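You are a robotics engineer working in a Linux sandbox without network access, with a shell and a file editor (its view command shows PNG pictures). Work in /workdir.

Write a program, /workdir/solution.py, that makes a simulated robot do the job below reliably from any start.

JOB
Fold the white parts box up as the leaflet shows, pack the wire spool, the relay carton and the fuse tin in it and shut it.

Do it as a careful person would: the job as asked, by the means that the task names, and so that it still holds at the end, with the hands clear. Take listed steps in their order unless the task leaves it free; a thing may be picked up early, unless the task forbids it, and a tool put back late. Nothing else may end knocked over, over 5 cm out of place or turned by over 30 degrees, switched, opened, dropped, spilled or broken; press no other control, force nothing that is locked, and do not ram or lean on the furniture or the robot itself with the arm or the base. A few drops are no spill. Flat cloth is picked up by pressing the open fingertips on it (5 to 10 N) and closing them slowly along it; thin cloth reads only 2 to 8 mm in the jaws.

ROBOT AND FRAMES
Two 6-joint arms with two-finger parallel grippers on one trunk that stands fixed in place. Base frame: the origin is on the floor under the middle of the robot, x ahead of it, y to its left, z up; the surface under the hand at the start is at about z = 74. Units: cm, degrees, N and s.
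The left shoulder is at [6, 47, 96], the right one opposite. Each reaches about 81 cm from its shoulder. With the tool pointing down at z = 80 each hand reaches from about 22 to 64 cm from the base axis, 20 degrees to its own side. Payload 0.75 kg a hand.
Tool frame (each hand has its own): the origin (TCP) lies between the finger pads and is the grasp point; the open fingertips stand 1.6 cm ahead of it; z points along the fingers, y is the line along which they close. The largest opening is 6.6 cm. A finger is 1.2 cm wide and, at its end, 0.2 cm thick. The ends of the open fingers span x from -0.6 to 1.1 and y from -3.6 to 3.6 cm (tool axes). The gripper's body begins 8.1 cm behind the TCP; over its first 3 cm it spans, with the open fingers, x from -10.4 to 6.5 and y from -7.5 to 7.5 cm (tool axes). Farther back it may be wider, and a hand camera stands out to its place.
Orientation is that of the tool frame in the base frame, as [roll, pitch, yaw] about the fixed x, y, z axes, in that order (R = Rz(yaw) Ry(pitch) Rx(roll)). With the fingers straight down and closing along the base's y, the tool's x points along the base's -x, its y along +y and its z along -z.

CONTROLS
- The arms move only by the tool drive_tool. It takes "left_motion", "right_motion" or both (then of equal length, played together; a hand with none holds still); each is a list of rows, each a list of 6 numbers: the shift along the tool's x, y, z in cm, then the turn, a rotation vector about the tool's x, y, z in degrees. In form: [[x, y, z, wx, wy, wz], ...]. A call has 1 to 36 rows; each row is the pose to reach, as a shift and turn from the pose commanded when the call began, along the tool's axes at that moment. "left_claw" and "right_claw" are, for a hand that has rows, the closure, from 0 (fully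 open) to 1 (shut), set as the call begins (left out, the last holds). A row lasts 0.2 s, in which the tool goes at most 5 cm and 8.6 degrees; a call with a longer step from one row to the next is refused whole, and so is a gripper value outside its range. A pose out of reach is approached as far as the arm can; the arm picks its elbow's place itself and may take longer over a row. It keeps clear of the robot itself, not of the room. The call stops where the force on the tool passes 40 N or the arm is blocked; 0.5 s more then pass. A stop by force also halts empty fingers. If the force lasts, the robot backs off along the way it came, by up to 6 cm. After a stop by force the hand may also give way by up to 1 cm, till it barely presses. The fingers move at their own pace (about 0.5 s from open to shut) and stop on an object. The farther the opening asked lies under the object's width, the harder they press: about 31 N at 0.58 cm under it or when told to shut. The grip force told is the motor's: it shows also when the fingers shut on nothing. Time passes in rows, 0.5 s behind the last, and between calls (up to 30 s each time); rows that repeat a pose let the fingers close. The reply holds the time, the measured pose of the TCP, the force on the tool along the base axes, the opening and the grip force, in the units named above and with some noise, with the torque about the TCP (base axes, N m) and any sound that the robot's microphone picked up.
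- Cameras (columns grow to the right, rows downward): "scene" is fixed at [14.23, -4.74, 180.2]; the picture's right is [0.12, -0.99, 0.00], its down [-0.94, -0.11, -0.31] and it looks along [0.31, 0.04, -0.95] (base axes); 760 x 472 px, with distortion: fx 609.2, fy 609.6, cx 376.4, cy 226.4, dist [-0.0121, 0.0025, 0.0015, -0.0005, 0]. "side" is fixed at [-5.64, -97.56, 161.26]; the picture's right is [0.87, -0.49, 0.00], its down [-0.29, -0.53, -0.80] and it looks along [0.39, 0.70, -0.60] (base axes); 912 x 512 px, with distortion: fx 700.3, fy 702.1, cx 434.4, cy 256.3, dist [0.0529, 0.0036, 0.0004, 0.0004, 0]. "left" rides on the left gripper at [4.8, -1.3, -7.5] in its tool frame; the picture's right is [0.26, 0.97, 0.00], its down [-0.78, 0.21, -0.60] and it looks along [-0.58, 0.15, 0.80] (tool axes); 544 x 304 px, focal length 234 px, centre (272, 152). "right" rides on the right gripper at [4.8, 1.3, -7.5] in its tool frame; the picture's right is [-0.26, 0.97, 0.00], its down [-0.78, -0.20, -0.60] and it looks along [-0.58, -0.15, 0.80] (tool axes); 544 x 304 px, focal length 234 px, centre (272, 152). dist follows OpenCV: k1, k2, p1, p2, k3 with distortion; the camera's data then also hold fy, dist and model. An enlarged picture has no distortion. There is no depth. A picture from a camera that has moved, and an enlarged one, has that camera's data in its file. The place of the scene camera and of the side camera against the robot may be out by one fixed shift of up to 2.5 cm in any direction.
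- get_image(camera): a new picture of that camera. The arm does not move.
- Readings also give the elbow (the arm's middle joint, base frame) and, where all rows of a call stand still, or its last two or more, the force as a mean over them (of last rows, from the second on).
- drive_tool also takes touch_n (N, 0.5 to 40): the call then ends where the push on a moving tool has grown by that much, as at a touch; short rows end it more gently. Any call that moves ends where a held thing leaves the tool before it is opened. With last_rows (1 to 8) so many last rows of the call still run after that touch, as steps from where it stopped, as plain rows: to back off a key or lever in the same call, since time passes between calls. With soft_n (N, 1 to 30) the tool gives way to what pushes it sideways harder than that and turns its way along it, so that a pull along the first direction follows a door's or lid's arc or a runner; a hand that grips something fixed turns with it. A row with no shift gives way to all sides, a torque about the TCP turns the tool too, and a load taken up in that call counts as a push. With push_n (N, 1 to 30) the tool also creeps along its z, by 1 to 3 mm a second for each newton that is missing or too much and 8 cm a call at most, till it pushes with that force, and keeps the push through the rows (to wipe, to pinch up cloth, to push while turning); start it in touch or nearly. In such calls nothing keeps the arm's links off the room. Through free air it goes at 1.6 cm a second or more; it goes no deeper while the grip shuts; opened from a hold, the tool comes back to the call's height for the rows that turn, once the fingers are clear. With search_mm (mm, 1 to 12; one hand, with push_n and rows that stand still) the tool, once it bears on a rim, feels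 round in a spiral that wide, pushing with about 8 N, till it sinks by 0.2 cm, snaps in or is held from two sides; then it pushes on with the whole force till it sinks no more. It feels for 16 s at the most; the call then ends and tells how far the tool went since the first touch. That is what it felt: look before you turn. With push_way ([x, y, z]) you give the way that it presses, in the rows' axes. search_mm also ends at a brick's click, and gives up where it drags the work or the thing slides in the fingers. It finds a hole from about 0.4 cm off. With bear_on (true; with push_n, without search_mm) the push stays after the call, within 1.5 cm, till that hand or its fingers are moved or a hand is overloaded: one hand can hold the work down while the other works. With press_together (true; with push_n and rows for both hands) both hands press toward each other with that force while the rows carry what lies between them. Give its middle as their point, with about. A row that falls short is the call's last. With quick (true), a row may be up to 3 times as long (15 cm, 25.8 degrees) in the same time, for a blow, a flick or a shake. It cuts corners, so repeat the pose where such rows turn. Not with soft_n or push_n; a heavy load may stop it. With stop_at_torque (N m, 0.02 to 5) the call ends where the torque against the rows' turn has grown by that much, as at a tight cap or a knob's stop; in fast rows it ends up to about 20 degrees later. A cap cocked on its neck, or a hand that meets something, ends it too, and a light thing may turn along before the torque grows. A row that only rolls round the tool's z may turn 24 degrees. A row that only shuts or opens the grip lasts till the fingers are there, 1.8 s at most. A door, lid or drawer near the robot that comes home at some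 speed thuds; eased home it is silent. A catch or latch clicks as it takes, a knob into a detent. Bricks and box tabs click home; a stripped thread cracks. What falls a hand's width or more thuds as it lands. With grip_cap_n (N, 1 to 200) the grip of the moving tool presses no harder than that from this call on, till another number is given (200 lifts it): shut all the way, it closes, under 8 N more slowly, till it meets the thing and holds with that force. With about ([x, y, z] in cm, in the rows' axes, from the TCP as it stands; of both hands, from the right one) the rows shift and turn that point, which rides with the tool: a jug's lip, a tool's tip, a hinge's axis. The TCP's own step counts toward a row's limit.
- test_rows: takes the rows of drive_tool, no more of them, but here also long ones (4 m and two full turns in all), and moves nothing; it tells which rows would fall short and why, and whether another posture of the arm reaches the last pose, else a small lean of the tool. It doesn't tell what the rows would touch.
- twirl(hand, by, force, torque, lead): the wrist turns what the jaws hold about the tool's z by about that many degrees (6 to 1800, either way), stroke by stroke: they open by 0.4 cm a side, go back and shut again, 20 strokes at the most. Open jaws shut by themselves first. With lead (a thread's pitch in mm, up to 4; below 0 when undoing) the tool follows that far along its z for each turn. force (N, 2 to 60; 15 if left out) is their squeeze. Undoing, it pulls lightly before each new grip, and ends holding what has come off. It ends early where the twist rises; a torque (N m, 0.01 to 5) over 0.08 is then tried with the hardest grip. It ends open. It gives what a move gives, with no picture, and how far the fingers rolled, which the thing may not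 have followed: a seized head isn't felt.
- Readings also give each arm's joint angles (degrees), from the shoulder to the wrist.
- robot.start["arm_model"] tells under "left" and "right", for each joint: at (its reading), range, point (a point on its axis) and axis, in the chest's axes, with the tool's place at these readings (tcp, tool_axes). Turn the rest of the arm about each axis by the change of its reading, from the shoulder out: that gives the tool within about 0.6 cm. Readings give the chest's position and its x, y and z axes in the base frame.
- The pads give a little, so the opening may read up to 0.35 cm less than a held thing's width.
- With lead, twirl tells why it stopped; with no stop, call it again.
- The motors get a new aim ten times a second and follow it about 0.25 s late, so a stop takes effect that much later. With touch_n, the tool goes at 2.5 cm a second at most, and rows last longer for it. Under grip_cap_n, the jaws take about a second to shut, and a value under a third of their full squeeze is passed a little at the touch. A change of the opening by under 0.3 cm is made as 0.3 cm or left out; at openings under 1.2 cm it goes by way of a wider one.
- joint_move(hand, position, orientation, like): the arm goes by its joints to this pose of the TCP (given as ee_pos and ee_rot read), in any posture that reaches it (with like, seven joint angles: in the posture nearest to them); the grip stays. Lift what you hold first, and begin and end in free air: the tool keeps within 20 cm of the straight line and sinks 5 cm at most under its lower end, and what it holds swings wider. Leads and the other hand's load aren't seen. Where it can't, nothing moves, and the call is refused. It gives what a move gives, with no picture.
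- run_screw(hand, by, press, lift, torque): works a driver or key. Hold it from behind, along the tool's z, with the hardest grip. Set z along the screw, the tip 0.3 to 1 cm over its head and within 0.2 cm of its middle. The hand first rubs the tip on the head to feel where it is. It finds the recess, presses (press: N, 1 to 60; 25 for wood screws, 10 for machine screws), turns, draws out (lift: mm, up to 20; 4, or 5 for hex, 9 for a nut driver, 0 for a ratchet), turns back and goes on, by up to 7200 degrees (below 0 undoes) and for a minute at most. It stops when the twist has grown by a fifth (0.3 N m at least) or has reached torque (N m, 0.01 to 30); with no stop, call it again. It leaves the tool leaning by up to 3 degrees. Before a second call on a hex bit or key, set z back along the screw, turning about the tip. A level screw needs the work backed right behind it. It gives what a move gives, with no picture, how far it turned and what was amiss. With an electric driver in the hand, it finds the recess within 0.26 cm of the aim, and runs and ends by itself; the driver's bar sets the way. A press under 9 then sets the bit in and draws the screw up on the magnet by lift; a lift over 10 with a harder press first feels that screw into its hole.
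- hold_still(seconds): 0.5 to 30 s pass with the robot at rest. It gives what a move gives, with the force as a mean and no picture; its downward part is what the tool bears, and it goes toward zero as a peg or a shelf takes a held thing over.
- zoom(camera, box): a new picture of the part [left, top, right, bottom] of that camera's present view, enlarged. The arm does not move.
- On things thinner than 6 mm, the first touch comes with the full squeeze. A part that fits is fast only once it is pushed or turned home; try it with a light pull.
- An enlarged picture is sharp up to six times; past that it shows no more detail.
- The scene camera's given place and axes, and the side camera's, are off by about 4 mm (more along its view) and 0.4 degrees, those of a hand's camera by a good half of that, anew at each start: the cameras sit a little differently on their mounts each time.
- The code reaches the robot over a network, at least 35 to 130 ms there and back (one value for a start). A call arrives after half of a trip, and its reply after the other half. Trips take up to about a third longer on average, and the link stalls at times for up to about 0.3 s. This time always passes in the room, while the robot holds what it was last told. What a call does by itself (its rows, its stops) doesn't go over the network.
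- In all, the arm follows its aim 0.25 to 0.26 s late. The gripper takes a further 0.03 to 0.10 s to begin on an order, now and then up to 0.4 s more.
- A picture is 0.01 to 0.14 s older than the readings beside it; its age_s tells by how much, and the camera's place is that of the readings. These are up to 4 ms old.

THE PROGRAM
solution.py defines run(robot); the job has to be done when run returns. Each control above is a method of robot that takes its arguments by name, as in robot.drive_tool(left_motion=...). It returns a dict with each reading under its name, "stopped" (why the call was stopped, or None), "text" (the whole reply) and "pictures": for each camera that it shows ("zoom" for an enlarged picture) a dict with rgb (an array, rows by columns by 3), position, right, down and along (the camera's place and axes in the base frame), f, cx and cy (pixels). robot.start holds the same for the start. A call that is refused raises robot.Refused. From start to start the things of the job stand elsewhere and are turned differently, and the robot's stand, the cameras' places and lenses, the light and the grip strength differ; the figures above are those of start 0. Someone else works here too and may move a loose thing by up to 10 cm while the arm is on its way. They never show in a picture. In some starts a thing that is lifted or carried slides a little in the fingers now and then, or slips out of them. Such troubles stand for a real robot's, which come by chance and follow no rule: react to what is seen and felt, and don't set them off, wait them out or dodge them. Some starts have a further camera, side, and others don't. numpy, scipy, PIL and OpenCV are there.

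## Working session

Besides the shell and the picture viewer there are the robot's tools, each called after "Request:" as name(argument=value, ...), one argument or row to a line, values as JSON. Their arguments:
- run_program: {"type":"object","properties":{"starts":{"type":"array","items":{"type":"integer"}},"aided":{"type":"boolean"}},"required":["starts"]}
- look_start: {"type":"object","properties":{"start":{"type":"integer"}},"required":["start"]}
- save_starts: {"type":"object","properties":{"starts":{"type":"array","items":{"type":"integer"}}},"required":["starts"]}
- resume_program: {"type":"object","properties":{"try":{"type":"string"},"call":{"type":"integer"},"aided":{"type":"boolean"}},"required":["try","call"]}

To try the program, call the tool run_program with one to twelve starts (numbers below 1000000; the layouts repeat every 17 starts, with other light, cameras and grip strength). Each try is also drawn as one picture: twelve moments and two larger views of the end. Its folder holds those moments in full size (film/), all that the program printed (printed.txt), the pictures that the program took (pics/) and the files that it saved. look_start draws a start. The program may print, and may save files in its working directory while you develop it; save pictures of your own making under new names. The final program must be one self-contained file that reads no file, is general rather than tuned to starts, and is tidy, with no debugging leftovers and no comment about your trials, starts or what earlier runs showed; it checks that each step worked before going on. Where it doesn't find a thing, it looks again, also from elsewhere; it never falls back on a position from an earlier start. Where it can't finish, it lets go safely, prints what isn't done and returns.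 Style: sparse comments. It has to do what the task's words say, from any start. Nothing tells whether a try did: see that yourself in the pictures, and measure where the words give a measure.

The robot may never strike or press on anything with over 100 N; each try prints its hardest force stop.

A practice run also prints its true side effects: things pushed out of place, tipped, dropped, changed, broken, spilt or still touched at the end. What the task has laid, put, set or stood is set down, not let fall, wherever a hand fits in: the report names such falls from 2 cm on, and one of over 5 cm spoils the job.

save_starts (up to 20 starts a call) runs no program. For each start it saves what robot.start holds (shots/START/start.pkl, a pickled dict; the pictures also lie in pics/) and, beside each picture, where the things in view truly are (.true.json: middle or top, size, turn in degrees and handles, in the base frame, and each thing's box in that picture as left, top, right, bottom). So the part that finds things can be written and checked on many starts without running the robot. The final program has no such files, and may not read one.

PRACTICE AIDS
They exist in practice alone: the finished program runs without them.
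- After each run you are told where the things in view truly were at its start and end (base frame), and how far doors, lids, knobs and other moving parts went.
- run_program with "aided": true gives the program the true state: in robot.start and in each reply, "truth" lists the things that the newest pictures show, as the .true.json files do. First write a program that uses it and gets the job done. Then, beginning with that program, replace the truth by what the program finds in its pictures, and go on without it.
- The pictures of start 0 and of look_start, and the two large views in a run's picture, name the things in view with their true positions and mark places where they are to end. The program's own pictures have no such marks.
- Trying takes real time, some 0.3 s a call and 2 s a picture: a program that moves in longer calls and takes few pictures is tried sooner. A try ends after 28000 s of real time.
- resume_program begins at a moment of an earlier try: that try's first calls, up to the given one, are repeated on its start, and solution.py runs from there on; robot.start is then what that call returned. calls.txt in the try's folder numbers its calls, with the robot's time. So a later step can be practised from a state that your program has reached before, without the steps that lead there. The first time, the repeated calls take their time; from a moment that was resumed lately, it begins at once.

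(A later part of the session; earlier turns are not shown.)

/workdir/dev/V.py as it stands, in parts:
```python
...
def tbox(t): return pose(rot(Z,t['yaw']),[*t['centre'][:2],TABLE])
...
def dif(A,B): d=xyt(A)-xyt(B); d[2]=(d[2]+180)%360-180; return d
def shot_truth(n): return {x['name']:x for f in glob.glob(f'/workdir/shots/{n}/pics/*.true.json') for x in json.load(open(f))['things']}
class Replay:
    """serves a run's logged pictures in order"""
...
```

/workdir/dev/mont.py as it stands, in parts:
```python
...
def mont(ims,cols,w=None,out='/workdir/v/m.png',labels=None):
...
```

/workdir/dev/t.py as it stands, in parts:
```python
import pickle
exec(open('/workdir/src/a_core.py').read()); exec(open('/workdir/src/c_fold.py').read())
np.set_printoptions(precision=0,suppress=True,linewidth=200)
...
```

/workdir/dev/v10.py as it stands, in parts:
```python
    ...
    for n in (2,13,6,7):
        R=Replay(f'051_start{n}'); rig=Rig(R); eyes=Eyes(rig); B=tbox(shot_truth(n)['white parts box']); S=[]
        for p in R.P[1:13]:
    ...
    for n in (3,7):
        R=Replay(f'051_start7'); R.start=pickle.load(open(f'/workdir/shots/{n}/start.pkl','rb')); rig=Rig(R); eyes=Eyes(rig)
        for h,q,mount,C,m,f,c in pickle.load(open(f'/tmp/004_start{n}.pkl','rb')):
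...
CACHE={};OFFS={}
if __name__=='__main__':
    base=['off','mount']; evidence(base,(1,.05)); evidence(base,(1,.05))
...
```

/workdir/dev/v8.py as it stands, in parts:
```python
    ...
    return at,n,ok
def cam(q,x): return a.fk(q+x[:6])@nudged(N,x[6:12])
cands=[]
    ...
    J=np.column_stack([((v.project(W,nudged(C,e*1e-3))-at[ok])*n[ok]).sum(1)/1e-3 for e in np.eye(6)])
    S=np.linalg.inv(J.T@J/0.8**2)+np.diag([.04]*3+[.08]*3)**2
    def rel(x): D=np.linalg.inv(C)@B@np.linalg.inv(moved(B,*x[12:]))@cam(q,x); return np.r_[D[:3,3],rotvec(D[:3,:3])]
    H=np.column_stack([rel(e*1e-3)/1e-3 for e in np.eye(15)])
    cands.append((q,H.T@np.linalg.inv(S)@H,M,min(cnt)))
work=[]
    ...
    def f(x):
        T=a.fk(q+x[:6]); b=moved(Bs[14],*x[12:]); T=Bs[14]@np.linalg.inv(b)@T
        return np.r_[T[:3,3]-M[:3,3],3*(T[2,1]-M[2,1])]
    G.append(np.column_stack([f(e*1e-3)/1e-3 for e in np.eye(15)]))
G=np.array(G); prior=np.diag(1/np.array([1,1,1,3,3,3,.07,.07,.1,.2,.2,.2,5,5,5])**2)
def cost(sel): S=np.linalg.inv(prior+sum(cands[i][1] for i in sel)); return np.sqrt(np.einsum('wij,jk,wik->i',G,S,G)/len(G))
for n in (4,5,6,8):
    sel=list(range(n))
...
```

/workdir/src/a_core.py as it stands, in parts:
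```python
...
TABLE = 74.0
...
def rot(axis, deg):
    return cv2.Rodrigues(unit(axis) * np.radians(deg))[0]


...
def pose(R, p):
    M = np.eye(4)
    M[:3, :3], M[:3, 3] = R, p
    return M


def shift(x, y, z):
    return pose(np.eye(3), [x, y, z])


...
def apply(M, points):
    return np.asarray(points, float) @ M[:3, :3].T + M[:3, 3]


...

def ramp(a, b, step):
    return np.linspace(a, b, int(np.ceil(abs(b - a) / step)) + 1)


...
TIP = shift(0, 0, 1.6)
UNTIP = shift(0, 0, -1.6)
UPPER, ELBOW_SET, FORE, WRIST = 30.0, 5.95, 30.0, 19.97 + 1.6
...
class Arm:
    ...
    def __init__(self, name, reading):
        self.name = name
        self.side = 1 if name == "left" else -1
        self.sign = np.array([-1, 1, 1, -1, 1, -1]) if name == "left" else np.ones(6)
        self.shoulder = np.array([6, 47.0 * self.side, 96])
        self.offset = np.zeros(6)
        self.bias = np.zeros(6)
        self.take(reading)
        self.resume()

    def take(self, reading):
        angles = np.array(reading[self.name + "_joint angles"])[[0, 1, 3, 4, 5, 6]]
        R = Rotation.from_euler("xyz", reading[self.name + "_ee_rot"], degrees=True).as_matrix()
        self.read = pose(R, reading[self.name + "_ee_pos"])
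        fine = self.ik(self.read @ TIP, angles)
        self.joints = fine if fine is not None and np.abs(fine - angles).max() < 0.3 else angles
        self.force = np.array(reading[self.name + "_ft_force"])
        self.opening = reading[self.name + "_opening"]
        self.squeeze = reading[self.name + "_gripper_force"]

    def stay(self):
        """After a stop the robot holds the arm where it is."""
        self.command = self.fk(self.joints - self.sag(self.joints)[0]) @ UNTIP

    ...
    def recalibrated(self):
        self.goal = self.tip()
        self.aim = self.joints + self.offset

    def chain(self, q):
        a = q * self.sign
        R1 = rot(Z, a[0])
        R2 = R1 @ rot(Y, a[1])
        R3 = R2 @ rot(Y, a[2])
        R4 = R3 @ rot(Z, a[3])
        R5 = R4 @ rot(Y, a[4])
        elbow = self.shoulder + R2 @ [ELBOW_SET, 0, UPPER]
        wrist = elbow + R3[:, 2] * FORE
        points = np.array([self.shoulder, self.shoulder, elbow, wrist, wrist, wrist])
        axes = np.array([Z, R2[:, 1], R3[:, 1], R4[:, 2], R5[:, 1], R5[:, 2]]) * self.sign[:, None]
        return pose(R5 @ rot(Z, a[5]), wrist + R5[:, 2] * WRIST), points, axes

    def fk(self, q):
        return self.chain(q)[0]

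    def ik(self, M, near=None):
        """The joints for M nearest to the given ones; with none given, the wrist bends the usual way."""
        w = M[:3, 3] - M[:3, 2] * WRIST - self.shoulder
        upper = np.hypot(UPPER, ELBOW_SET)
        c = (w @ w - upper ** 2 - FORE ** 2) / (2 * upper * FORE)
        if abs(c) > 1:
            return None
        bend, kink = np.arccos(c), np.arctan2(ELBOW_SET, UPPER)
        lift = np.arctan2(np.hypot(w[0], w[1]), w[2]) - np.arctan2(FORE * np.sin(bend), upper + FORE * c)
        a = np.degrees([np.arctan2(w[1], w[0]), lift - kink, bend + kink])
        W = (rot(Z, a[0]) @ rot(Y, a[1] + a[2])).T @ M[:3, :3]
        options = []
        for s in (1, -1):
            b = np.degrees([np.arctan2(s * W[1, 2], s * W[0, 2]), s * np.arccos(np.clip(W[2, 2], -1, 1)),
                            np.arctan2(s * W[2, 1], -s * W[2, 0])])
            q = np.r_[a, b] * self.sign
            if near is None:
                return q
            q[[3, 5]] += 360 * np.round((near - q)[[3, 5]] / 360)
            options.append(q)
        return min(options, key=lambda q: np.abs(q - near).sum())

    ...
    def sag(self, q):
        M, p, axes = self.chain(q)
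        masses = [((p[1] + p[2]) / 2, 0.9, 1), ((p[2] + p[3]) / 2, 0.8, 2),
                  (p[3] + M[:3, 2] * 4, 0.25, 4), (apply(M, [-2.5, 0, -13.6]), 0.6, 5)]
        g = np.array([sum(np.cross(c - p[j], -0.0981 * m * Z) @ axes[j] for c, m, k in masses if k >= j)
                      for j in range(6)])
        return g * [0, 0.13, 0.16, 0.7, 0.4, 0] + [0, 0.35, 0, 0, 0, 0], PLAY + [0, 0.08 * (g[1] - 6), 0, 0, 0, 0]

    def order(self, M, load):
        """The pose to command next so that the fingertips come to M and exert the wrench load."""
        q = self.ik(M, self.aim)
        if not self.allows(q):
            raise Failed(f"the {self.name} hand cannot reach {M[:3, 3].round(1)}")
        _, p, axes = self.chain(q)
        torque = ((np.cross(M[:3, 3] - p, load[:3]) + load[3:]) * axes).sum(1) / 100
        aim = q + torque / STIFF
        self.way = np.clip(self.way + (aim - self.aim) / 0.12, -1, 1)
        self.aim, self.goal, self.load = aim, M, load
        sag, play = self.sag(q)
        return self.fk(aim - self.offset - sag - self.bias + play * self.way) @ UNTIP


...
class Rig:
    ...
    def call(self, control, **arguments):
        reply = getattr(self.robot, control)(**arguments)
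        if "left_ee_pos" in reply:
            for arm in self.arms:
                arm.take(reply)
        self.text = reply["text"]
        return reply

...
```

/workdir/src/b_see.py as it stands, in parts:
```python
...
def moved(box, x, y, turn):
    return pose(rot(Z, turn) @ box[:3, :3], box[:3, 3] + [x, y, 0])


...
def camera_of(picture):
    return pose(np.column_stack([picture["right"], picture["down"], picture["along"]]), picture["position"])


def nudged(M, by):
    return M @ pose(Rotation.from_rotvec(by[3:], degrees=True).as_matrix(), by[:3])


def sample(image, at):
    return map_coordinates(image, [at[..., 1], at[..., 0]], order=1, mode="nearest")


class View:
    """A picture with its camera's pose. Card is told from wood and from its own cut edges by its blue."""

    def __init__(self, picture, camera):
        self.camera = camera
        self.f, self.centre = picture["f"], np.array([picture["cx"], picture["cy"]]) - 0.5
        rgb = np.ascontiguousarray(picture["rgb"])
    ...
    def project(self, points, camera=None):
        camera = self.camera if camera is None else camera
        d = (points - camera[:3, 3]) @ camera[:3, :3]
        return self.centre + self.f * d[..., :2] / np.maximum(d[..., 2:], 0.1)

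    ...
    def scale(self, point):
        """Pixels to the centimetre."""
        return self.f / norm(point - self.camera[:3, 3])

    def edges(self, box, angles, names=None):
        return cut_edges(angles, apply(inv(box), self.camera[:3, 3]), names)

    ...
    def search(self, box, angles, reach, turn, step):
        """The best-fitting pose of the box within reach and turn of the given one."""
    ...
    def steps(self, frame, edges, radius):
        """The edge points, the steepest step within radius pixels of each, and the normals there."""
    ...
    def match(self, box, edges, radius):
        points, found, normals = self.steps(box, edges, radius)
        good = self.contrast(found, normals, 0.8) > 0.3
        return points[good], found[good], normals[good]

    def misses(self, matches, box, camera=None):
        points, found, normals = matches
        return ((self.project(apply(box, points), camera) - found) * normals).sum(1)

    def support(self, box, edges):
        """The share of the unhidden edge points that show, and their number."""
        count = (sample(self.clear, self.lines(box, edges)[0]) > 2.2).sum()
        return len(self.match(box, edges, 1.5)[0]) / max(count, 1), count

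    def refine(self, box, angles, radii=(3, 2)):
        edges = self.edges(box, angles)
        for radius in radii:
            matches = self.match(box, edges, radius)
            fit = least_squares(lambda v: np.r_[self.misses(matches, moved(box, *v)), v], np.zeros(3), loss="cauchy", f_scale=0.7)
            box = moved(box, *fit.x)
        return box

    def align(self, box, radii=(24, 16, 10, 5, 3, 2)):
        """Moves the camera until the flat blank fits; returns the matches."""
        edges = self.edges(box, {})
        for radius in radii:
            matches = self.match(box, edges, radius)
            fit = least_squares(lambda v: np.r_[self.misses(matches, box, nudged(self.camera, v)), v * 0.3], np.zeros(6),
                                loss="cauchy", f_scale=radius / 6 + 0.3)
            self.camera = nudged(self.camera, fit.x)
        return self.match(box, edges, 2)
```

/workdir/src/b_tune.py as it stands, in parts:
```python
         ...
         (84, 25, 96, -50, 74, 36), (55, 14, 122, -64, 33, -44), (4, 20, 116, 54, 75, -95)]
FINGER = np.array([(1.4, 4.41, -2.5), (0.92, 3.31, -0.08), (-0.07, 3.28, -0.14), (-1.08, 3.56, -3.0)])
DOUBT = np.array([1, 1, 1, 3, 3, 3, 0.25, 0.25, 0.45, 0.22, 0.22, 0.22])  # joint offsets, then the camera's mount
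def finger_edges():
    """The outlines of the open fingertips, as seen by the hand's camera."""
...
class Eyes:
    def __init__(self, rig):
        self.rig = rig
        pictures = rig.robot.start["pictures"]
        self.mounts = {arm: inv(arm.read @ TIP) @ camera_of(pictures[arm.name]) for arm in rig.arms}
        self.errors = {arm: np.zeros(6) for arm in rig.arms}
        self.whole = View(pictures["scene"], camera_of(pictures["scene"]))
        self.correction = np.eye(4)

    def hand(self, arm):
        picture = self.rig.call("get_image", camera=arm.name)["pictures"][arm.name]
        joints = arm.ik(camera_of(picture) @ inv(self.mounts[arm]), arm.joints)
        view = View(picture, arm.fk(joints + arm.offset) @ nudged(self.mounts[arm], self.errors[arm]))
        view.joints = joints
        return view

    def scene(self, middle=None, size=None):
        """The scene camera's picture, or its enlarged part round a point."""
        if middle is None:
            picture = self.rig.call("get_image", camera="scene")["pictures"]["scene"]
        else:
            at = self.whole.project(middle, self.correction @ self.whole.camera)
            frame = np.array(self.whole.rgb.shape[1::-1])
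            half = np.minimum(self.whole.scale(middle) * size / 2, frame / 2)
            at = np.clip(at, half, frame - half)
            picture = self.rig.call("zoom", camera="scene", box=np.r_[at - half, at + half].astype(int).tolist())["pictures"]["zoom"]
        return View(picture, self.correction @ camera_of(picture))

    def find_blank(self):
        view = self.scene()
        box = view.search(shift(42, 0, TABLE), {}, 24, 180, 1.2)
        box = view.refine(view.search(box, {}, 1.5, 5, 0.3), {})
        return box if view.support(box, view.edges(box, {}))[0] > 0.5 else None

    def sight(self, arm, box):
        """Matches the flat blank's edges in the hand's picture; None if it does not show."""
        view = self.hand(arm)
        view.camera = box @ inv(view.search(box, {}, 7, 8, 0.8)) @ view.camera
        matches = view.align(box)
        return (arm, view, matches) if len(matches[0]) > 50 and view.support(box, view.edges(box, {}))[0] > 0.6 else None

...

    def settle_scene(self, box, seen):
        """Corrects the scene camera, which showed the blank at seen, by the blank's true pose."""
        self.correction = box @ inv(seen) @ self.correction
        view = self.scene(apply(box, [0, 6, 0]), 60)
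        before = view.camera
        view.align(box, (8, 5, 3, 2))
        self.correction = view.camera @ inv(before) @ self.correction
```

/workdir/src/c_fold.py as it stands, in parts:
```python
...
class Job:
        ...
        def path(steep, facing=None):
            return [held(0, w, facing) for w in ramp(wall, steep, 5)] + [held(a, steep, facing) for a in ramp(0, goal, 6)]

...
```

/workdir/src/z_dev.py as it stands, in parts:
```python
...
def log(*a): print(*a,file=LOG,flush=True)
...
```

View /workdir/v/bad6.png

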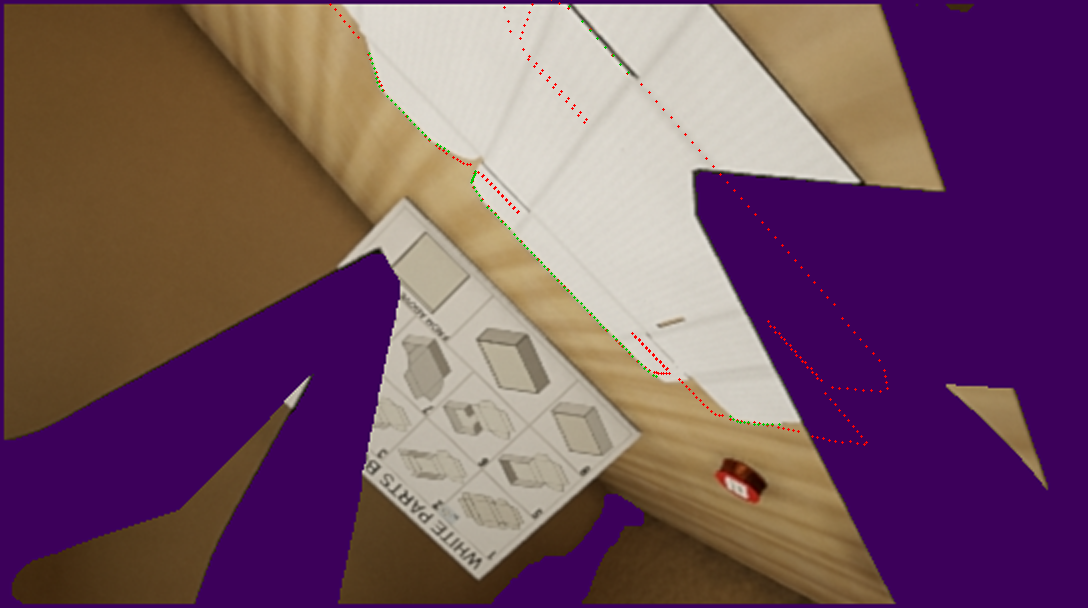

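```bash
cd /workdir && python3 - <<'E'
p='/workdir/src/a_core.py'; s=open(p).read()
s=s.replace('''        self.offset = np.zeros(6)
        self.bias''','''        self.base = np.eye(4)
        self.offset = np.zeros(6)
        self.bias''')
s=s.replace("fine = self.ik(self.read @ TIP, angles)","fine = self.ik(self.base @ self.read @ TIP, angles)")
s=s.replace("self.command = self.fk(self.joints - self.sag(self.joints)[0]) @ UNTIP","self.command = self.chain(self.joints - self.sag(self.joints)[0])[0] @ UNTIP")
s=s.replace('''    def chain(self, q):
''','''    def chain(self, q):
        """The fingertips' pose and the joints' points and axes, as the robot reckons them."""
''')
s=s.replace("return self.chain(q)[0]","return self.base @ self.chain(q)[0]")
s=s.replace('''        w = M[:3, 3] - M[:3, 2] * WRIST - self.shoulder
''','''        M = inv(self.base) @ M
        w = M[:3, 3] - M[:3, 2] * WRIST - self.shoulder
''')
s=s.replace("return self.fk(aim - self.offset - sag - self.bias + play * self.way) @ UNTIP","return self.chain(aim - self.offset - sag - self.bias + play * self.way)[0] @ UNTIP")
s=s.replace('''def ramp(a, b, step):''','''def nudged(M, by):
    return M @ pose(cv2.Rodrigues(np.radians(by[3:]))[0], by[:3])


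def fit(misses, start, doubt, scale):
    """Least squares in which misses beyond scale count little and each value is held near zero by its doubt."""
    def residuals(values):
        m = misses(values)
        return np.r_[np.sign(m) * scale * np.sqrt(np.log1p((m / scale) ** 2)), values / doubt]

    return least_squares(residuals, start, x_scale=doubt, ftol=1e-4, max_nfev=15).x


def ramp(a, b, step):''')
open(p,'w').write(s)
p='/workdir/src/b_see.py'; s=open(p).read()
s=s.replace('''def nudged(M, by):
    return M @ pose(Rotation.from_rotvec(by[3:], degrees=True).as_matrix(), by[:3])


''','')
s=s.replace('''            fit = least_squares(lambda v: np.r_[self.misses(matches, moved(box, *v)), v], np.zeros(3), loss="cauchy", f_scale=0.7)
            box = moved(box, *fit.x)''','''            box = moved(box, *fit(lambda v: self.misses(matches, moved(box, *v)), np.zeros(3), np.ones(3), 0.7))''')
s=s.replace('''            fit = least_squares(lambda v: np.r_[self.misses(matches, box, nudged(self.camera, v)), v * 0.3], np.zeros(6),
                                loss="cauchy", f_scale=radius / 6 + 0.3)
            self.camera = nudged(self.camera, fit.x)''','''            by = fit(lambda v: self.misses(matches, box, nudged(self.camera, v)), np.zeros(6), np.full(6, 2.0), radius / 6 + 0.3)
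            self.camera = nudged(self.camera, by)''')
open(p,'w').write(s)
p='/workdir/dev/v8.py'; s=open(p).read()
s=s.replace("def cam(q,x): return a.fk(q+x[:6])@nudged(N,x[6:12])","TS=shift(*a.shoulder)\ndef base(x): return nudged(TS,np.r_[x[15:20],0])@inv(TS)\ndef cam(q,x): return base(x)@a.fk(q+x[:6])@nudged(N,x[6:12])")
s=s.replace("x[12:])","x[12:15])").replace("np.eye(15)","np.eye(20)").replace("T=a.fk(q+x[:6]);","T=base(x)@a.fk(q+x[:6]);").replace(",5,5,5])",",5,5,5,.5,.5,.1,.15,.4])")
s=s.replace("S=np.linalg.inv(J.T@J/0.8**2)+np.diag([.04]*3+[.08]*3)**2","S=np.linalg.inv(J.T@J/0.8**2)+np.diag([.02]*3+[.03]*3)**2")
s=s.replace("    cands.append((q,","    S=S+H[:,:6]@H[:,:6].T*.045**2; cands.append((q,").replace("(4,5,6,8)","(6,7,8)").replace("<250","<400").replace("<55","<65")
open(p,'w').write(s)
E
cd dev; time python3 v8.py
```

```text
6 [0.03 0.03 0.04 0.01]
    [  73.   26.   88.  -57.   57. -110.] [36. -1. 94.] [ 0.76  0.1  -0.64] 84
    [ 72.  52.  48. -19. 103.  60.] [28. -3. 86.] [ 0.19 -0.47 -0.86] 72
    [  4.  20. 116.  54.  75. -95.] [ 37. -28.  88.] [-0.27  0.76 -0.59] 68
    [  1.   0. 133.  75.  44. 111.] [ 42. -32.  92.] [ 0.38  0.68 -0.62] 108
    [51. 48. 44. 21. 95. 46.] [34. -0. 91.] [-0.35  0.13 -0.93] 71
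    [ 62.   5. 127. -44.  48. -42.] [ 32. -22.  87.] [ 0.52 -0.11 -0.84] 75
7 [0.03 0.03 0.04 0.  ]
    [  73.   26.   88.  -57.   57. -110.] [36. -1. 94.] [ 0.76  0.1  -0.64] 84
    [ 72.  52.  48. -19. 103.  60.] [28. -3. 86.] [ 0.19 -0.47 -0.86] 72
    [  1.   0. 133.  75.  44. 111.] [ 42. -32.  92.] [ 0.38  0.68 -0.62] 108
    [ 46. -11. 131.  64.  36.  78.] [ 25. -12.  98.] [ 0.02  0.78 -0.63] 65
    [ 62.   5. 127. -44.  48. -42.] [ 32. -22.  87.] [ 0.52 -0.11 -0.84] 75
    [  4.  20. 116.  54.  75. -95.] [ 37. -28.  88.] [-0.27  0.76 -0.59] 68
    [51. 48. 44. 21. 95. 46.] [34. -0. 91.] [-0.35  0.13 -0.93] 71
8 [0.03 0.03 0.04 0.  ]
    [ 67.  -9. 149. -75.  25.  84.] [ 27. -22.  87.] [ 0.57  0.3  -0.76] 78
    [ 72.  52.  48. -19. 103.  60.] [28. -3. 86.] [ 0.19 -0.47 -0.86] 72
    [  1.   0. 133.  75.  44. 111.] [ 42. -32.  92.] [ 0.38  0.68 -0.62] 108
    [  4.  20. 116.  54.  75. -95.] [ 37. -28.  88.] [-0.27  0.76 -0.59] 68
    [ 46. -11. 131.  64.  36.  78.] [ 25. -12.  98.] [ 0.02  0.78 -0.63] 65
    [  73.   26.   88.  -57.   57. -110.] [36. -1. 94.] [ 0.76  0.1  -0.64] 84
    [ 59.  48.  36. -15. 100. -89.] [39. -3. 94.] [ 0.19 -0.19 -0.96] 72
    [38. 43. 56. 45. 96. 27.] [36. -4. 94.] [-0.6   0.42 -0.68] 69
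[ 22.17 -11.24 114.77   0.    76.48  22.17]
real	0m16.696s
user	0m16.773s
sys	0m0.087s
```

```bash
cd /workdir && python3 - <<'E'
p='/workdir/src/b_tune.py'; s=open(p).read()
a=s.index("LOOKS ="); b=s.index("FINGER =")
s=s[:a]+'''LOOKS = np.array([(1, 0, 133, 75, 44, 111), (46, -11, 131, 64, 36, 78), (51, 48, 44, 21, 95, 46), (72, 52, 48, -19, 103, 60),
                  (62, 5, 127, -44, 48, -42), (73, 26, 88, -57, 57, -110), (4, 20, 116, 54, 75, -95)], float)
'''+s[b:]
a=s.index("DOUBT ="); b=s.index("\n",a)
s=s[:a]+'''# How far off each arm may be: its six joints, then the seats of its base and of its camera (three shifts, three turns).
DOUBT = np.array([1, 1, 1, 3, 3, 3, 0.5, 0.5, 0.1, 0.15, 0.4, 0.01, 0.25, 0.25, 0.45, 0.22, 0.22, 0.22])'''+s[b:]
a=s.index("    def hand(self"); b=s.index("    def scene(self")
s=s[:a]+'''    def camera(self, arm, joints):
        return arm.fk(joints + arm.offset) @ nudged(self.mounts[arm], self.errors[arm])

    def hand(self, arm):
        picture = self.rig.call("get_image", camera=arm.name)["pictures"][arm.name]
        joints = arm.ik(arm.base @ camera_of(picture) @ inv(self.mounts[arm]), arm.joints)
        joints = arm.joints if joints is None else joints
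        view = View(picture, self.camera(arm, joints))
        view.arm, view.joints = arm, joints
        return view

'''+s[b:]
a=s.index("    def sight(self"); b=s.index("    def settle_scene")
s=s[:a]+'''    def adjust(self, values):
        for arm, own in zip(self.rig.arms, values.reshape(2, -1)):
            seat = shift(*arm.shoulder)
            arm.offset, arm.base, self.errors[arm] = own[:6], nudged(seat, own[6:12]) @ inv(seat), own[12:]

    def calibrate(self, seen, views):
        """Fits the arms' errors to hand views of the flat blank and of the fingertips; returns the blank's pose."""
        fingers, values = finger_edges(), np.zeros(3 + 2 * len(DOUBT))

        def misses(values):
            self.adjust(values[3:])
            box = moved(seen, *values[:3])
            return np.concatenate([view.misses(matches, box, self.camera(view.arm, view.joints)) for view, matches in blanks] +
                                  [view.misses(matches, np.eye(4), nudged(self.mounts[view.arm], self.errors[view.arm]))
                                   for view, matches in tips])

        for radius in (20, 10, 5, 2):
            box, blanks, tips = moved(seen, *values[:3]), [], []
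            for view in views:
                view.camera = nudged(self.mounts[view.arm], self.errors[view.arm])
                tips.append((view, view.steps(np.eye(4), fingers, radius)))
                view.camera = self.camera(view.arm, view.joints)
                if radius == 20:
                    view.camera = box @ inv(view.search(box, {}, 7, 8, 0.8)) @ view.camera
                matches = view.align(box, radius)
                if len(matches[0]) > 50 and view.support(box, view.edges(box, {}))[0] > 0.6:
                    blanks.append((view, matches))
            if min(sum(view.arm is arm for view, _ in blanks) for arm in self.rig.arms) < (2 if radius > 2 else 5):
                return None
            values = fit(misses, values, np.r_[5, 5, 5, DOUBT, DOUBT] / 3, radius / 6 + 0.6)
        miss = np.abs(misses(values)).mean()
        if DEBUG: log('calibrated', len(blanks), round(miss, 2), values[:3], '\\n', values[3:].reshape(2, -1))
        for arm in self.rig.arms:
            arm.recalibrated()
        return moved(seen, *values[:3]) if miss < 0.6 else None

'''+s[b:]
s=s.replace("view.align(box, (8, 5, 3, 2))","view.align(box, 8)")
open(p,'w').write(s)
p='/workdir/src/b_see.py'; s=open(p).read()
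s=s.replace("def align(self, box, radii=(24, 16, 10, 5, 3, 2)):","def align(self, box, reach):").replace('''        edges = self.edges(box, {})
        for radius in radii:
            matches = self.match(box, edges, radius)
            by''','''        edges = self.edges(box, {})
        for radius in [r for r in (20, 14, 8, 5, 3, 2) if r <= reach]:
            matches = self.match(box, edges, radius)
            by''')
open(p,'w').write(s)
E
cd dev; cat >> V.py <<'E'
    def get_image(s,camera,**k):
        p=s.P[s.i]; s.i+=1; assert p['cam']==camera,(p['cam'],camera)
        for a in s.rig.arms: a.joints=p['arms'][a.name]['joints']
        s.truth=p['truth']
        return dict(text='',pictures={'zoom' if p['zoom'] else camera:p['pic']})
    zoom=get_image
DEBUG=True; log=print
def replay(run):
    R=Replay(run); rig=R.rig=Rig(R); return R,rig,Eyes(rig)
E
cat > v11.py <<'E'
from V import *
for n in (2,13,6,7):
    R,rig,eyes=replay(f'051_start{n}'); seen=eyes.find_blank(); views=[eyes.hand(a) for a in rig.arms for _ in range(6)]; t0=time.time()
    box=eyes.calibrate(seen,views); print(n,dif(box,tbox(shot_truth(n)['white parts box'])),time.time()-t0)
E
python3 v11.py; python3 mont.py 51 4 480 1 >/dev/null; python3 - <<'E'
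import pickle,sys; sys.path.insert(0,'/workdir/dev')
from mont import mont
ims=[]
for n in (6,13):
    P=pickle.load(open(f'/workdir/runs/051_start{n}/log.pkl','rb')); ims+=[p['pic']['rgb'][...,::-1].copy() for p in P[-8:]]
mont(ims,4,480)
E
```

```text
calibrated 12 0.28 [ 1.43 -1.13 -0.41] 
 [[-0.8  -0.57 -0.31  3.53 -2.42  0.05  0.16  0.05 -0.02 -0.    0.5   0.    0.15  0.46  0.16  0.05  0.14 -0.04]
 [ 0.32  0.02 -0.09 -2.27 -2.61  0.36 -0.17 -0.04 -0.   -0.05  0.28  0.    0.47 -0.22 -0.12 -0.03 -0.16  0.06]]
2 [ 0.97 -0.45 -0.39] 5.060052871704102
calibrated 12 0.31 [-0.26  0.88 -0.18] 
 [[-1.23 -0.05 -0.22  4.15 -0.98 -6.28  0.21  0.18 -0.02 -0.09  0.05  0.    0.15  0.08  0.48  0.3  -0.25 -0.22]
 [ 0.15 -0.07 -0.04 -1.61 -1.59 -0.79 -0.21 -0.18 -0.02 -0.    0.14  0.    0.29  0.14  0.28 -0.01  0.2   0.3 ]]
13 [ 0.61 -0.4  -0.2 ] 5.545627117156982
calibrated 12 0.29 [0.88 0.8  0.35] 
 [[-0.77 -0.5   0.19  1.49  0.25 -1.85  0.02  0.29 -0.05 -0.12  0.31  0.    0.04  0.27 -0.11  0.03  0.03 -0.18]
 [-0.69 -0.16  0.47  3.45 -1.84  1.93 -0.03 -0.3   0.03  0.04 -0.17 -0.    0.02 -0.26  0.09  0.02  0.01  0.09]]
6 [0.11 0.28 0.17] 4.853042364120483
calibrated 12 0.29 [-0.38 -1.43  0.07] 
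 [[ 0.01  0.6  -0.15  0.78 -0.66 -2.34 -0.15  0.01  0.06  0.07 -0.42  0.    0.04 -0.09  0.66 -0.02  0.15 -0.02]
 [-0.93  0.01 -0.24  2.08  1.46 -0.99  0.15  0.    0.    0.07  0.2  -0.   -0.11 -0.03 -0.57  0.01 -0.02  0.12]]
7 [-0.09 -0.12 -0.43] 3.582498073577881
```

View /workdir/v/m.png

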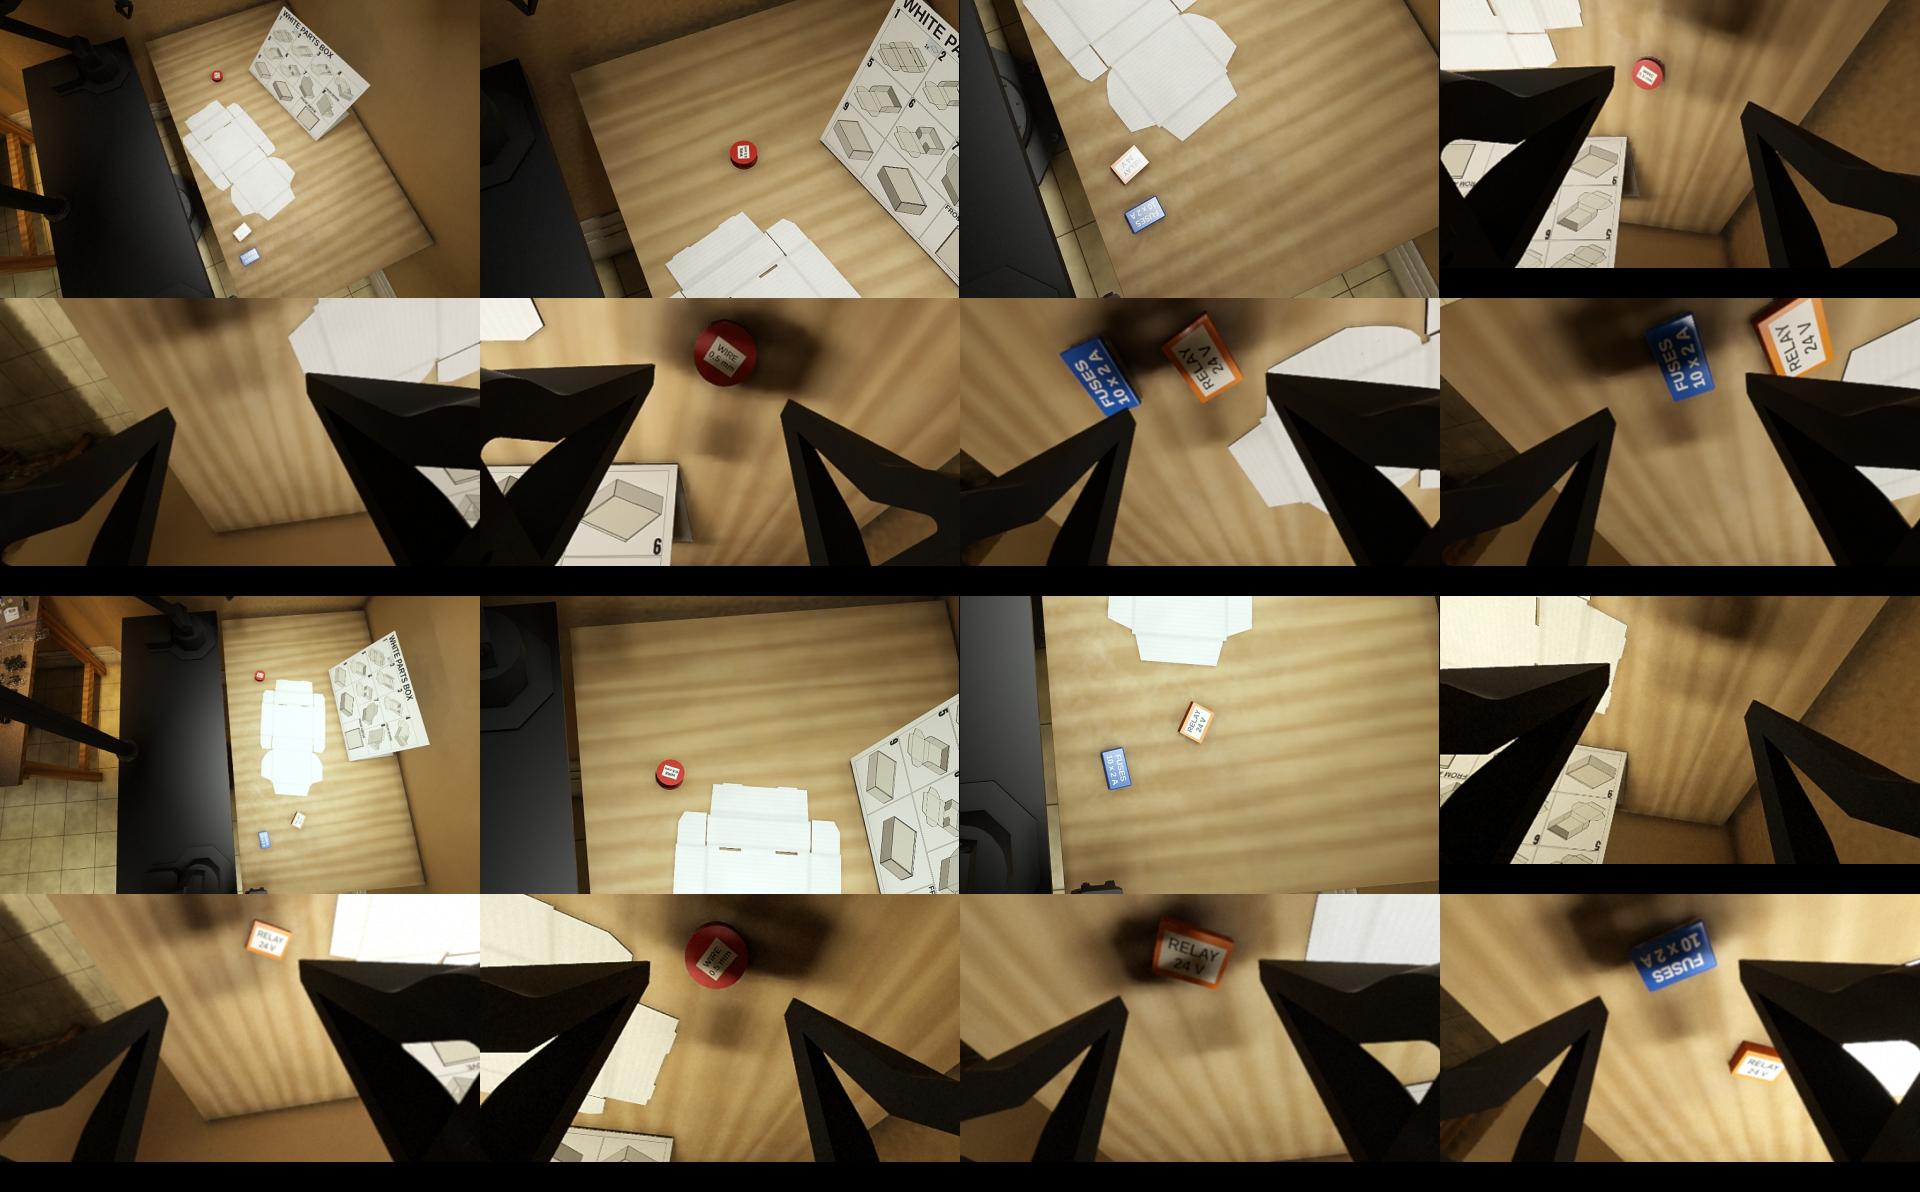

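```bash
cd /workdir && cat > src/b_things.py <<'E'


# ---------------------------------------------------------------- the things to pack

class Thing:
    """size is length, width and height; patch is the length, width and height of the coloured patch it is known by."""

    def __init__(self, name, size, patch, levels, slot):
        self.name, self.size, self.patch, self.levels, self.slot = name, size, patch, levels, slot
        self.round = size[0] == size[1]
        self.pose = None

    def colour(self, rgb):
        r, g, b = np.moveaxis(rgb + 8, -1, 0)
        return 2 * (r - 2 * g + b) / np.maximum(r, b) if self.round else np.log(b / r)

    def find(self, view, middle, reach, step=0.15):
        """The pose within reach of middle where the patch stands out best from all four sides, or None."""
        length, width, height = self.patch
        colour = self.colour(view.rgb)
        offsets = np.arange(-reach - 5, reach + 5, step)
        grid = np.stack(np.meshgrid(offsets, offsets, [height], indexing="ij"), -1)[:, :, 0]

        def mean(image, long, wide):
            return cv2.blur(image, (int(wide / step) | 1, int(long / step) | 1))

        best = (0, None)
        for angle in np.arange(0, 90 if self.round else 180, 5):
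            frame = pose(rot(Z, angle), [*middle[:2], TABLE])
            points = apply(frame, grid)
            image = cv2.remap(colour, view.project(points).astype(np.float32), None, cv2.INTER_LINEAR, borderValue=-9)
            inner, rims = mean(image, length - 0.3, width - 0.3), []
            for axis, (rim, half) in enumerate(((mean(image, 0.4, width * 0.7), length / 2), (mean(image, length * 0.7, 0.4), width / 2))):
                rims += [np.roll(rim, side * round((half + 0.2) / step), axis) for side in (1, -1)]
            steps = inner - np.array(rims)
            score = steps.min(0) + 0.5 * steps.mean(0)
            score[(steps.min(0) < 0.4 * steps.mean(0)) | (steps.max(0) > 4) | (inner < self.levels[0]) | (inner > self.levels[1])] = 0
            score[(norm(grid[..., :2], axis=-1) > reach) | (np.abs(points[..., 0] - 45) > 27)] = 0
            if score.max() > best[0]:
                best = score.max(), frame @ shift(*grid.reshape(-1, 3)[score.argmax(), :2], 0)
        if DEBUG: self.score = best[0]
        return best[1] if best[0] > 0.3 else None


def things():
    return [Thing("wire spool", (4.8, 4.8, 1.8), (4.6, 4.6, 1.0), (0.25, 9), None),
            Thing("relay carton", (5.6, 4.0, 1.9), (4.6, 3.1, 1.9), (-1.1, 0.13), None),
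            Thing("fuse tin", (6.1, 3.7, 1.7), (6.1, 3.7, 1.0), (0.13, 9), None)]
E
cd dev; cat > v12.py <<'E'
from V import *
def tp(t): return pose(rot(Z,t['yaw']),[*t['centre'][:2],TABLE])
def rep(th,v,mid,reach,T,fix=np.eye(4),step=0.15):
    t0=time.time(); M=th.find(v,mid,reach,step)
    if M is None: return f'{th.name[:4]} none {th.score:.2f}'
    d=dif(M,fix@tp(T[th.name])); d[2]=0 if th.round else (d[2]+90)%180-90
    return f'{th.name[:4]} {th.score:.2f} {d.round(1)}'
if __name__=='__main__':
  for n in (2,13,6,7):
    R,rig,eyes=replay(f'051_start{n}'); cal=pickle.load(open(R.dir+'/cal.pkl','rb')); T=shot_truth(n); fix=shift(*(cal['box']-tbox(T['white parts box']))[:3,3])
    for a in rig.arms: a.offset,eyes.errors[a],_=cal[a.name]
    eyes.correction=cal['correction']; R.i=len(R.P)-7
    for k in (1,-1):
        v=eyes.scene(np.array([45,36*k,TABLE]),55); print(n,'zoom',k,[rep(t,v,np.array([45,36*k]),27,T,fix) for t in things()])
    R.i+=2
    for t in things():
        c=np.array(T[t.name]['centre']); v=eyes.hand(rig.arms[int(c[1]<0)]); print(n,'   hand',[rep(u,v,c,11,T,fix,0.1) for u in things()])
  for n in range(17):
    s=pickle.load(open(f'/workdir/shots/{n}/start.pkl','rb')); p=s['pictures']['scene']; v=View(p,camera_of(p)); T=shot_truth(n); B=tbox(T['white parts box'])
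    b=v.search(B,{},4,4,0.4); v.camera=B@inv(b)@v.camera; v.align(B,5); t0=time.time()
    print(n,[rep(t,v,np.array([45,0]),58,T,step=0.2) for t in things()],round(time.time()-t0,1))
E
python3 v12.py
```

```text
2 zoom 1 ['wire 0.83 [-0.5 -2.1  0. ]', 'rela 0.59 [-21.9  68.7  43. ]', 'fuse none 0.00']
2 zoom -1 ['wire none 0.00', 'rela 1.79 [ 0.  -0.2 -2. ]', 'fuse 1.84 [ 0.1 -0.5  1. ]']
2    hand ['wire 0.72 [-2.2  0.3  0. ]', 'rela 0.36 [-24.8  71.4  28. ]', 'fuse none 0.00']
2    hand ['wire none 0.00', 'rela 1.94 [-0.2 -0.1 -2. ]', 'fuse none 0.00']
2    hand ['wire none 0.00', 'rela none 0.17', 'fuse 1.16 [-0.1 -0.1  1. ]']
13 zoom 1 ['wire 0.76 [-0.5 -1.5  0. ]', 'rela 0.76 [-9.2 62.7 23. ]', 'fuse none 0.00']
13 zoom -1 ['wire none 0.00', 'rela 0.69 [-0.1  0.  -2. ]', 'fuse 0.85 [ 0.2 -0.1 -3. ]']
13    hand ['wire 0.81 [-1.4 -1.4  0. ]', 'rela 0.36 [-11.7  65.3   3. ]', 'fuse none 0.00']
13    hand ['wire none 0.00', 'rela 1.11 [-0.2 -0.1 -2. ]', 'fuse none 0.00']
13    hand ['wire none 0.00', 'rela none 0.19', 'fuse 0.96 [ 0.  -0.1  2. ]']
6 zoom 1 ['wire 0.71 [-0.5 -0.8  0. ]', 'rela 0.93 [14.4 62.3 46. ]', 'fuse none 0.00']
6 zoom -1 ['wire none 0.00', 'rela none 0.27', 'fuse 0.69 [ 0.3 -0.3  0. ]']
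6    hand ['wire 0.81 [-2.1  1.9  0. ]', 'rela 0.58 [13.3 62.3 11. ]', 'fuse none 0.00']
6    hand ['wire none 0.22', 'rela 0.84 [-0.2 -0.2  1. ]', 'fuse 0.98 [ 0.1 -0.5  0. ]']
6    hand ['wire none 0.24', 'rela 1.23 [-0.3  0.  -4. ]', 'fuse 0.76 [  1.4  -1.  -85. ]']
7 zoom 1 ['wire 0.85 [-1.4 -0.9  0. ]', 'rela 0.72 [-39.  79.  49.]', 'fuse none 0.00']
7 zoom -1 ['wire none 0.00', 'rela 1.74 [-0.2 -0.  -1. ]', 'fuse 1.67 [ 0.2 -0.3 -1. ]']
7    hand ['wire 0.68 [-1.3  2.3  0. ]', 'rela 0.38 [-21.4  77.9 -61. ]', 'fuse none 0.00']
7    hand ['wire none 0.00', 'rela 1.40 [-0.1  0.1 -1. ]', 'fuse none 0.00']
7    hand ['wire none 0.00', 'rela 0.79 [  7.8  14.1 -16. ]', 'fuse 1.01 [ 0.3  0.  -6. ]']
0 ['wire 0.66 [-0.7 -1.7  0. ]', 'rela 0.97 [34.9 69.2  3. ]', 'fuse 1.11 [ 0.5 -0.1  0. ]'] 6.5
1 ['wire 0.78 [-1.6 -1.3  0. ]', 'rela 0.88 [27.6 69.5 49. ]', 'fuse none 0.00'] 6.9
2 ['wire 0.68 [0.3 0.6 0. ]', 'rela 0.73 [0. 0. 3.]', 'fuse 1.04 [ 0.3 -0.4  6. ]'] 7.0
3 ['wire none 0.19', 'rela 0.61 [-0.3  0.   1. ]', 'fuse none 0.00'] 6.7
4 ['wire 0.40 [-1.8 -0.9  0. ]', 'rela 0.43 [-24.3  67.3  15. ]', 'fuse 0.95 [-0.1 -0.3 -1. ]'] 5.9
5 ['wire 0.70 [ 0.1 -1.6  0. ]', 'rela 0.88 [-0.1 72.1 28. ]', 'fuse 0.83 [-0.1 -0.1  3. ]'] 6.1
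6 ['wire 0.82 [-0.3 -0.7  0. ]', 'rela 0.30 [ -6.4  62.7 -59. ]', 'fuse 0.34 [ 0.1 -0.2 10. ]'] 6.3
7 ['wire none 0.00', 'rela 0.48 [-17.1  51.6 -56. ]', 'fuse 0.88 [ 0.3 -0.1 -1. ]'] 6.8
8 ['wire 0.68 [ 0.1 -1.9  0. ]', 'rela 0.80 [ -2.2  66.4 -68. ]', 'fuse 0.84 [-0.  -0.2 -4. ]'] 6.9
9 ['wire 0.33 [-1.9  1.2  0. ]', 'rela 0.63 [ 0.5  0.1 45. ]', 'fuse 0.81 [ 0.4 -0.   3. ]'] 6.3
10 ['wire 0.50 [ 2.3 -0.1  0. ]', 'rela 0.85 [-0.  -0.1  4. ]', 'fuse 1.11 [-0.  -0.3  4. ]'] 7.0
11 ['wire 0.61 [ 0.4 -1.5  0. ]', 'rela 0.97 [  0.1  85.5 -78. ]', 'fuse 1.12 [ 0.3 -0.   6. ]'] 6.5
12 ['wire 0.55 [-1.8 -0.9  0. ]', 'rela 0.59 [-13.4  78.3 -70. ]', 'fuse 0.79 [-0.1 -0.2  3. ]'] 6.6
13 ['wire 0.62 [-1.4 -1.7  0. ]', 'rela none 0.24', 'fuse none 0.00'] 5.5
14 ['wire none 0.00', 'rela 0.44 [ 0.7 -0.1 28. ]', 'fuse 0.69 [ 0.2 -0.3  6. ]'] 6.8
15 ['wire 0.56 [-0.3 -1.9  0. ]', 'rela 0.73 [ -0.9  67.5 -59. ]', 'fuse 0.76 [ 0.2 -0.7 -2. ]'] 6.6
16 ['wire 0.52 [0.6 0.5 0. ]', 'rela 0.80 [-0.1  0.1 -3. ]', 'fuse none 0.00'] 7.5
```

```bash
cd /workdir && cat > src/b_things.py <<'E'


# ---------------------------------------------------------------- the things to pack

class Thing:
    """size is length, width and height. The thing is known by a patch (length, width, height) of a certain tint."""

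    def __init__(self, name, size, patches, tints):
        self.name, self.size, self.patches, self.tints = name, size, patches, tints
        self.round = size[0] == size[1]
        self.pose = None

    def tint(self, view, middle):
        """Redness for the spool, with its label filled in; else blueness, with the spool left out."""
        r, g, b = np.log(np.moveaxis(cv2.GaussianBlur(view.rgb, (0, 0), 0.7), -1, 0) + 8)
        red = np.clip(r + b - 2 * g, -0.1, 0.6)
        red = cv2.morphologyEx(red, cv2.MORPH_CLOSE, np.ones((int(2.6 * view.scale(middle)) | 1,) * 2, np.uint8))
        return 1.5 * red if self.round else np.where(red > 0.35, -1.0, np.minimum(b - r, 0.6)).astype(np.float32)

    def find(self, view, middle, reach, step=0.15):
        """The pose within reach of middle where the patch stands out best from all four sides, or None."""
        tint = self.tint(view, middle)
        offsets = np.arange(-reach - 4, reach + 4, step)
        grid = np.stack(np.meshgrid(offsets, offsets, [0], indexing="ij"), -1)[:, :, 0]
        outside = norm(grid, axis=-1) > reach

        def mean(image, long, wide):
            return cv2.blur(image, (int(wide / step) | 1, int(long / step) | 1))

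        best = (0, None)
        for length, width, height in self.patches:
            for angle in range(0, 90 if self.round else 180, 5):
                frame = pose(rot(Z, angle), [*middle[:2], TABLE])
                points = apply(frame, grid) + height * Z
                image = cv2.remap(tint, view.project(points).astype(np.float32), None, cv2.INTER_LINEAR, borderValue=9)
                inner = mean(image, length - 0.3, width - 0.3)
                rims = mean(image, 0.4, width * 0.7), mean(image, length * 0.7, 0.4)
                steps = inner - [np.roll(rims[axis], side * round((half + 0.2) / step), axis)
                                 for axis, half in enumerate((length / 2, width / 2)) for side in (1, -1)]
                score = np.minimum(steps.min(0) + 0.5 * steps.mean(0), 3 * steps.min(0))
                score[outside | (inner < self.tints[0]) | (inner > self.tints[1]) | (np.abs(points[..., 0] - 45) > 27)] = 0
                if score.max() > best[0]:
                    best = score.max(), frame @ shift(*grid.reshape(-1, 3)[score.argmax()])
        if DEBUG: self.score = best[0]
        return best[1] if best[0] > 0.4 else None


def things():
    return [Thing("wire spool", (4.8, 4.8, 1.8), [(4.8, 4.8, 1.2)], (0.3, 1)),
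            Thing("relay carton", (5.6, 4.0, 1.9), [(4.6, 3.1, 1.9), (5.6, 4.0, 1.9)], (-1.1, 0.1)),
            Thing("fuse tin", (6.1, 3.7, 1.7), [(6.1, 3.7, 1.3)], (0.1, 0.6))]
E
cd dev; sed -i 's/step=0.2) for/step=0.25) for/' v12.py; python3 v12.py
```

```text
Traceback (most recent call last):
  File "/workdir/dev/v12.py", line 14, in <module>
    v=eyes.scene(np.array([45,36*k,TABLE]),55); print(n,'zoom',k,[rep(t,v,np.array([45,36*k]),27,T,fix) for t in things()])
                                                                  ~~~^^^^^^^^^^^^^^^^^^^^^^^^^^^^^^^^^^
  File "/workdir/dev/v12.py", line 4, in rep
    t0=time.time(); M=th.find(v,mid,reach,step)
                      ~~~~~~~^^^^^^^^^^^^^^^^^^
  File "<string>", line 22, in find
  File "<string>", line 17, in tint
  File "<string>", line 127, in scale
ValueError: operands could not be broadcast together with shapes (2,) (3,) 
```

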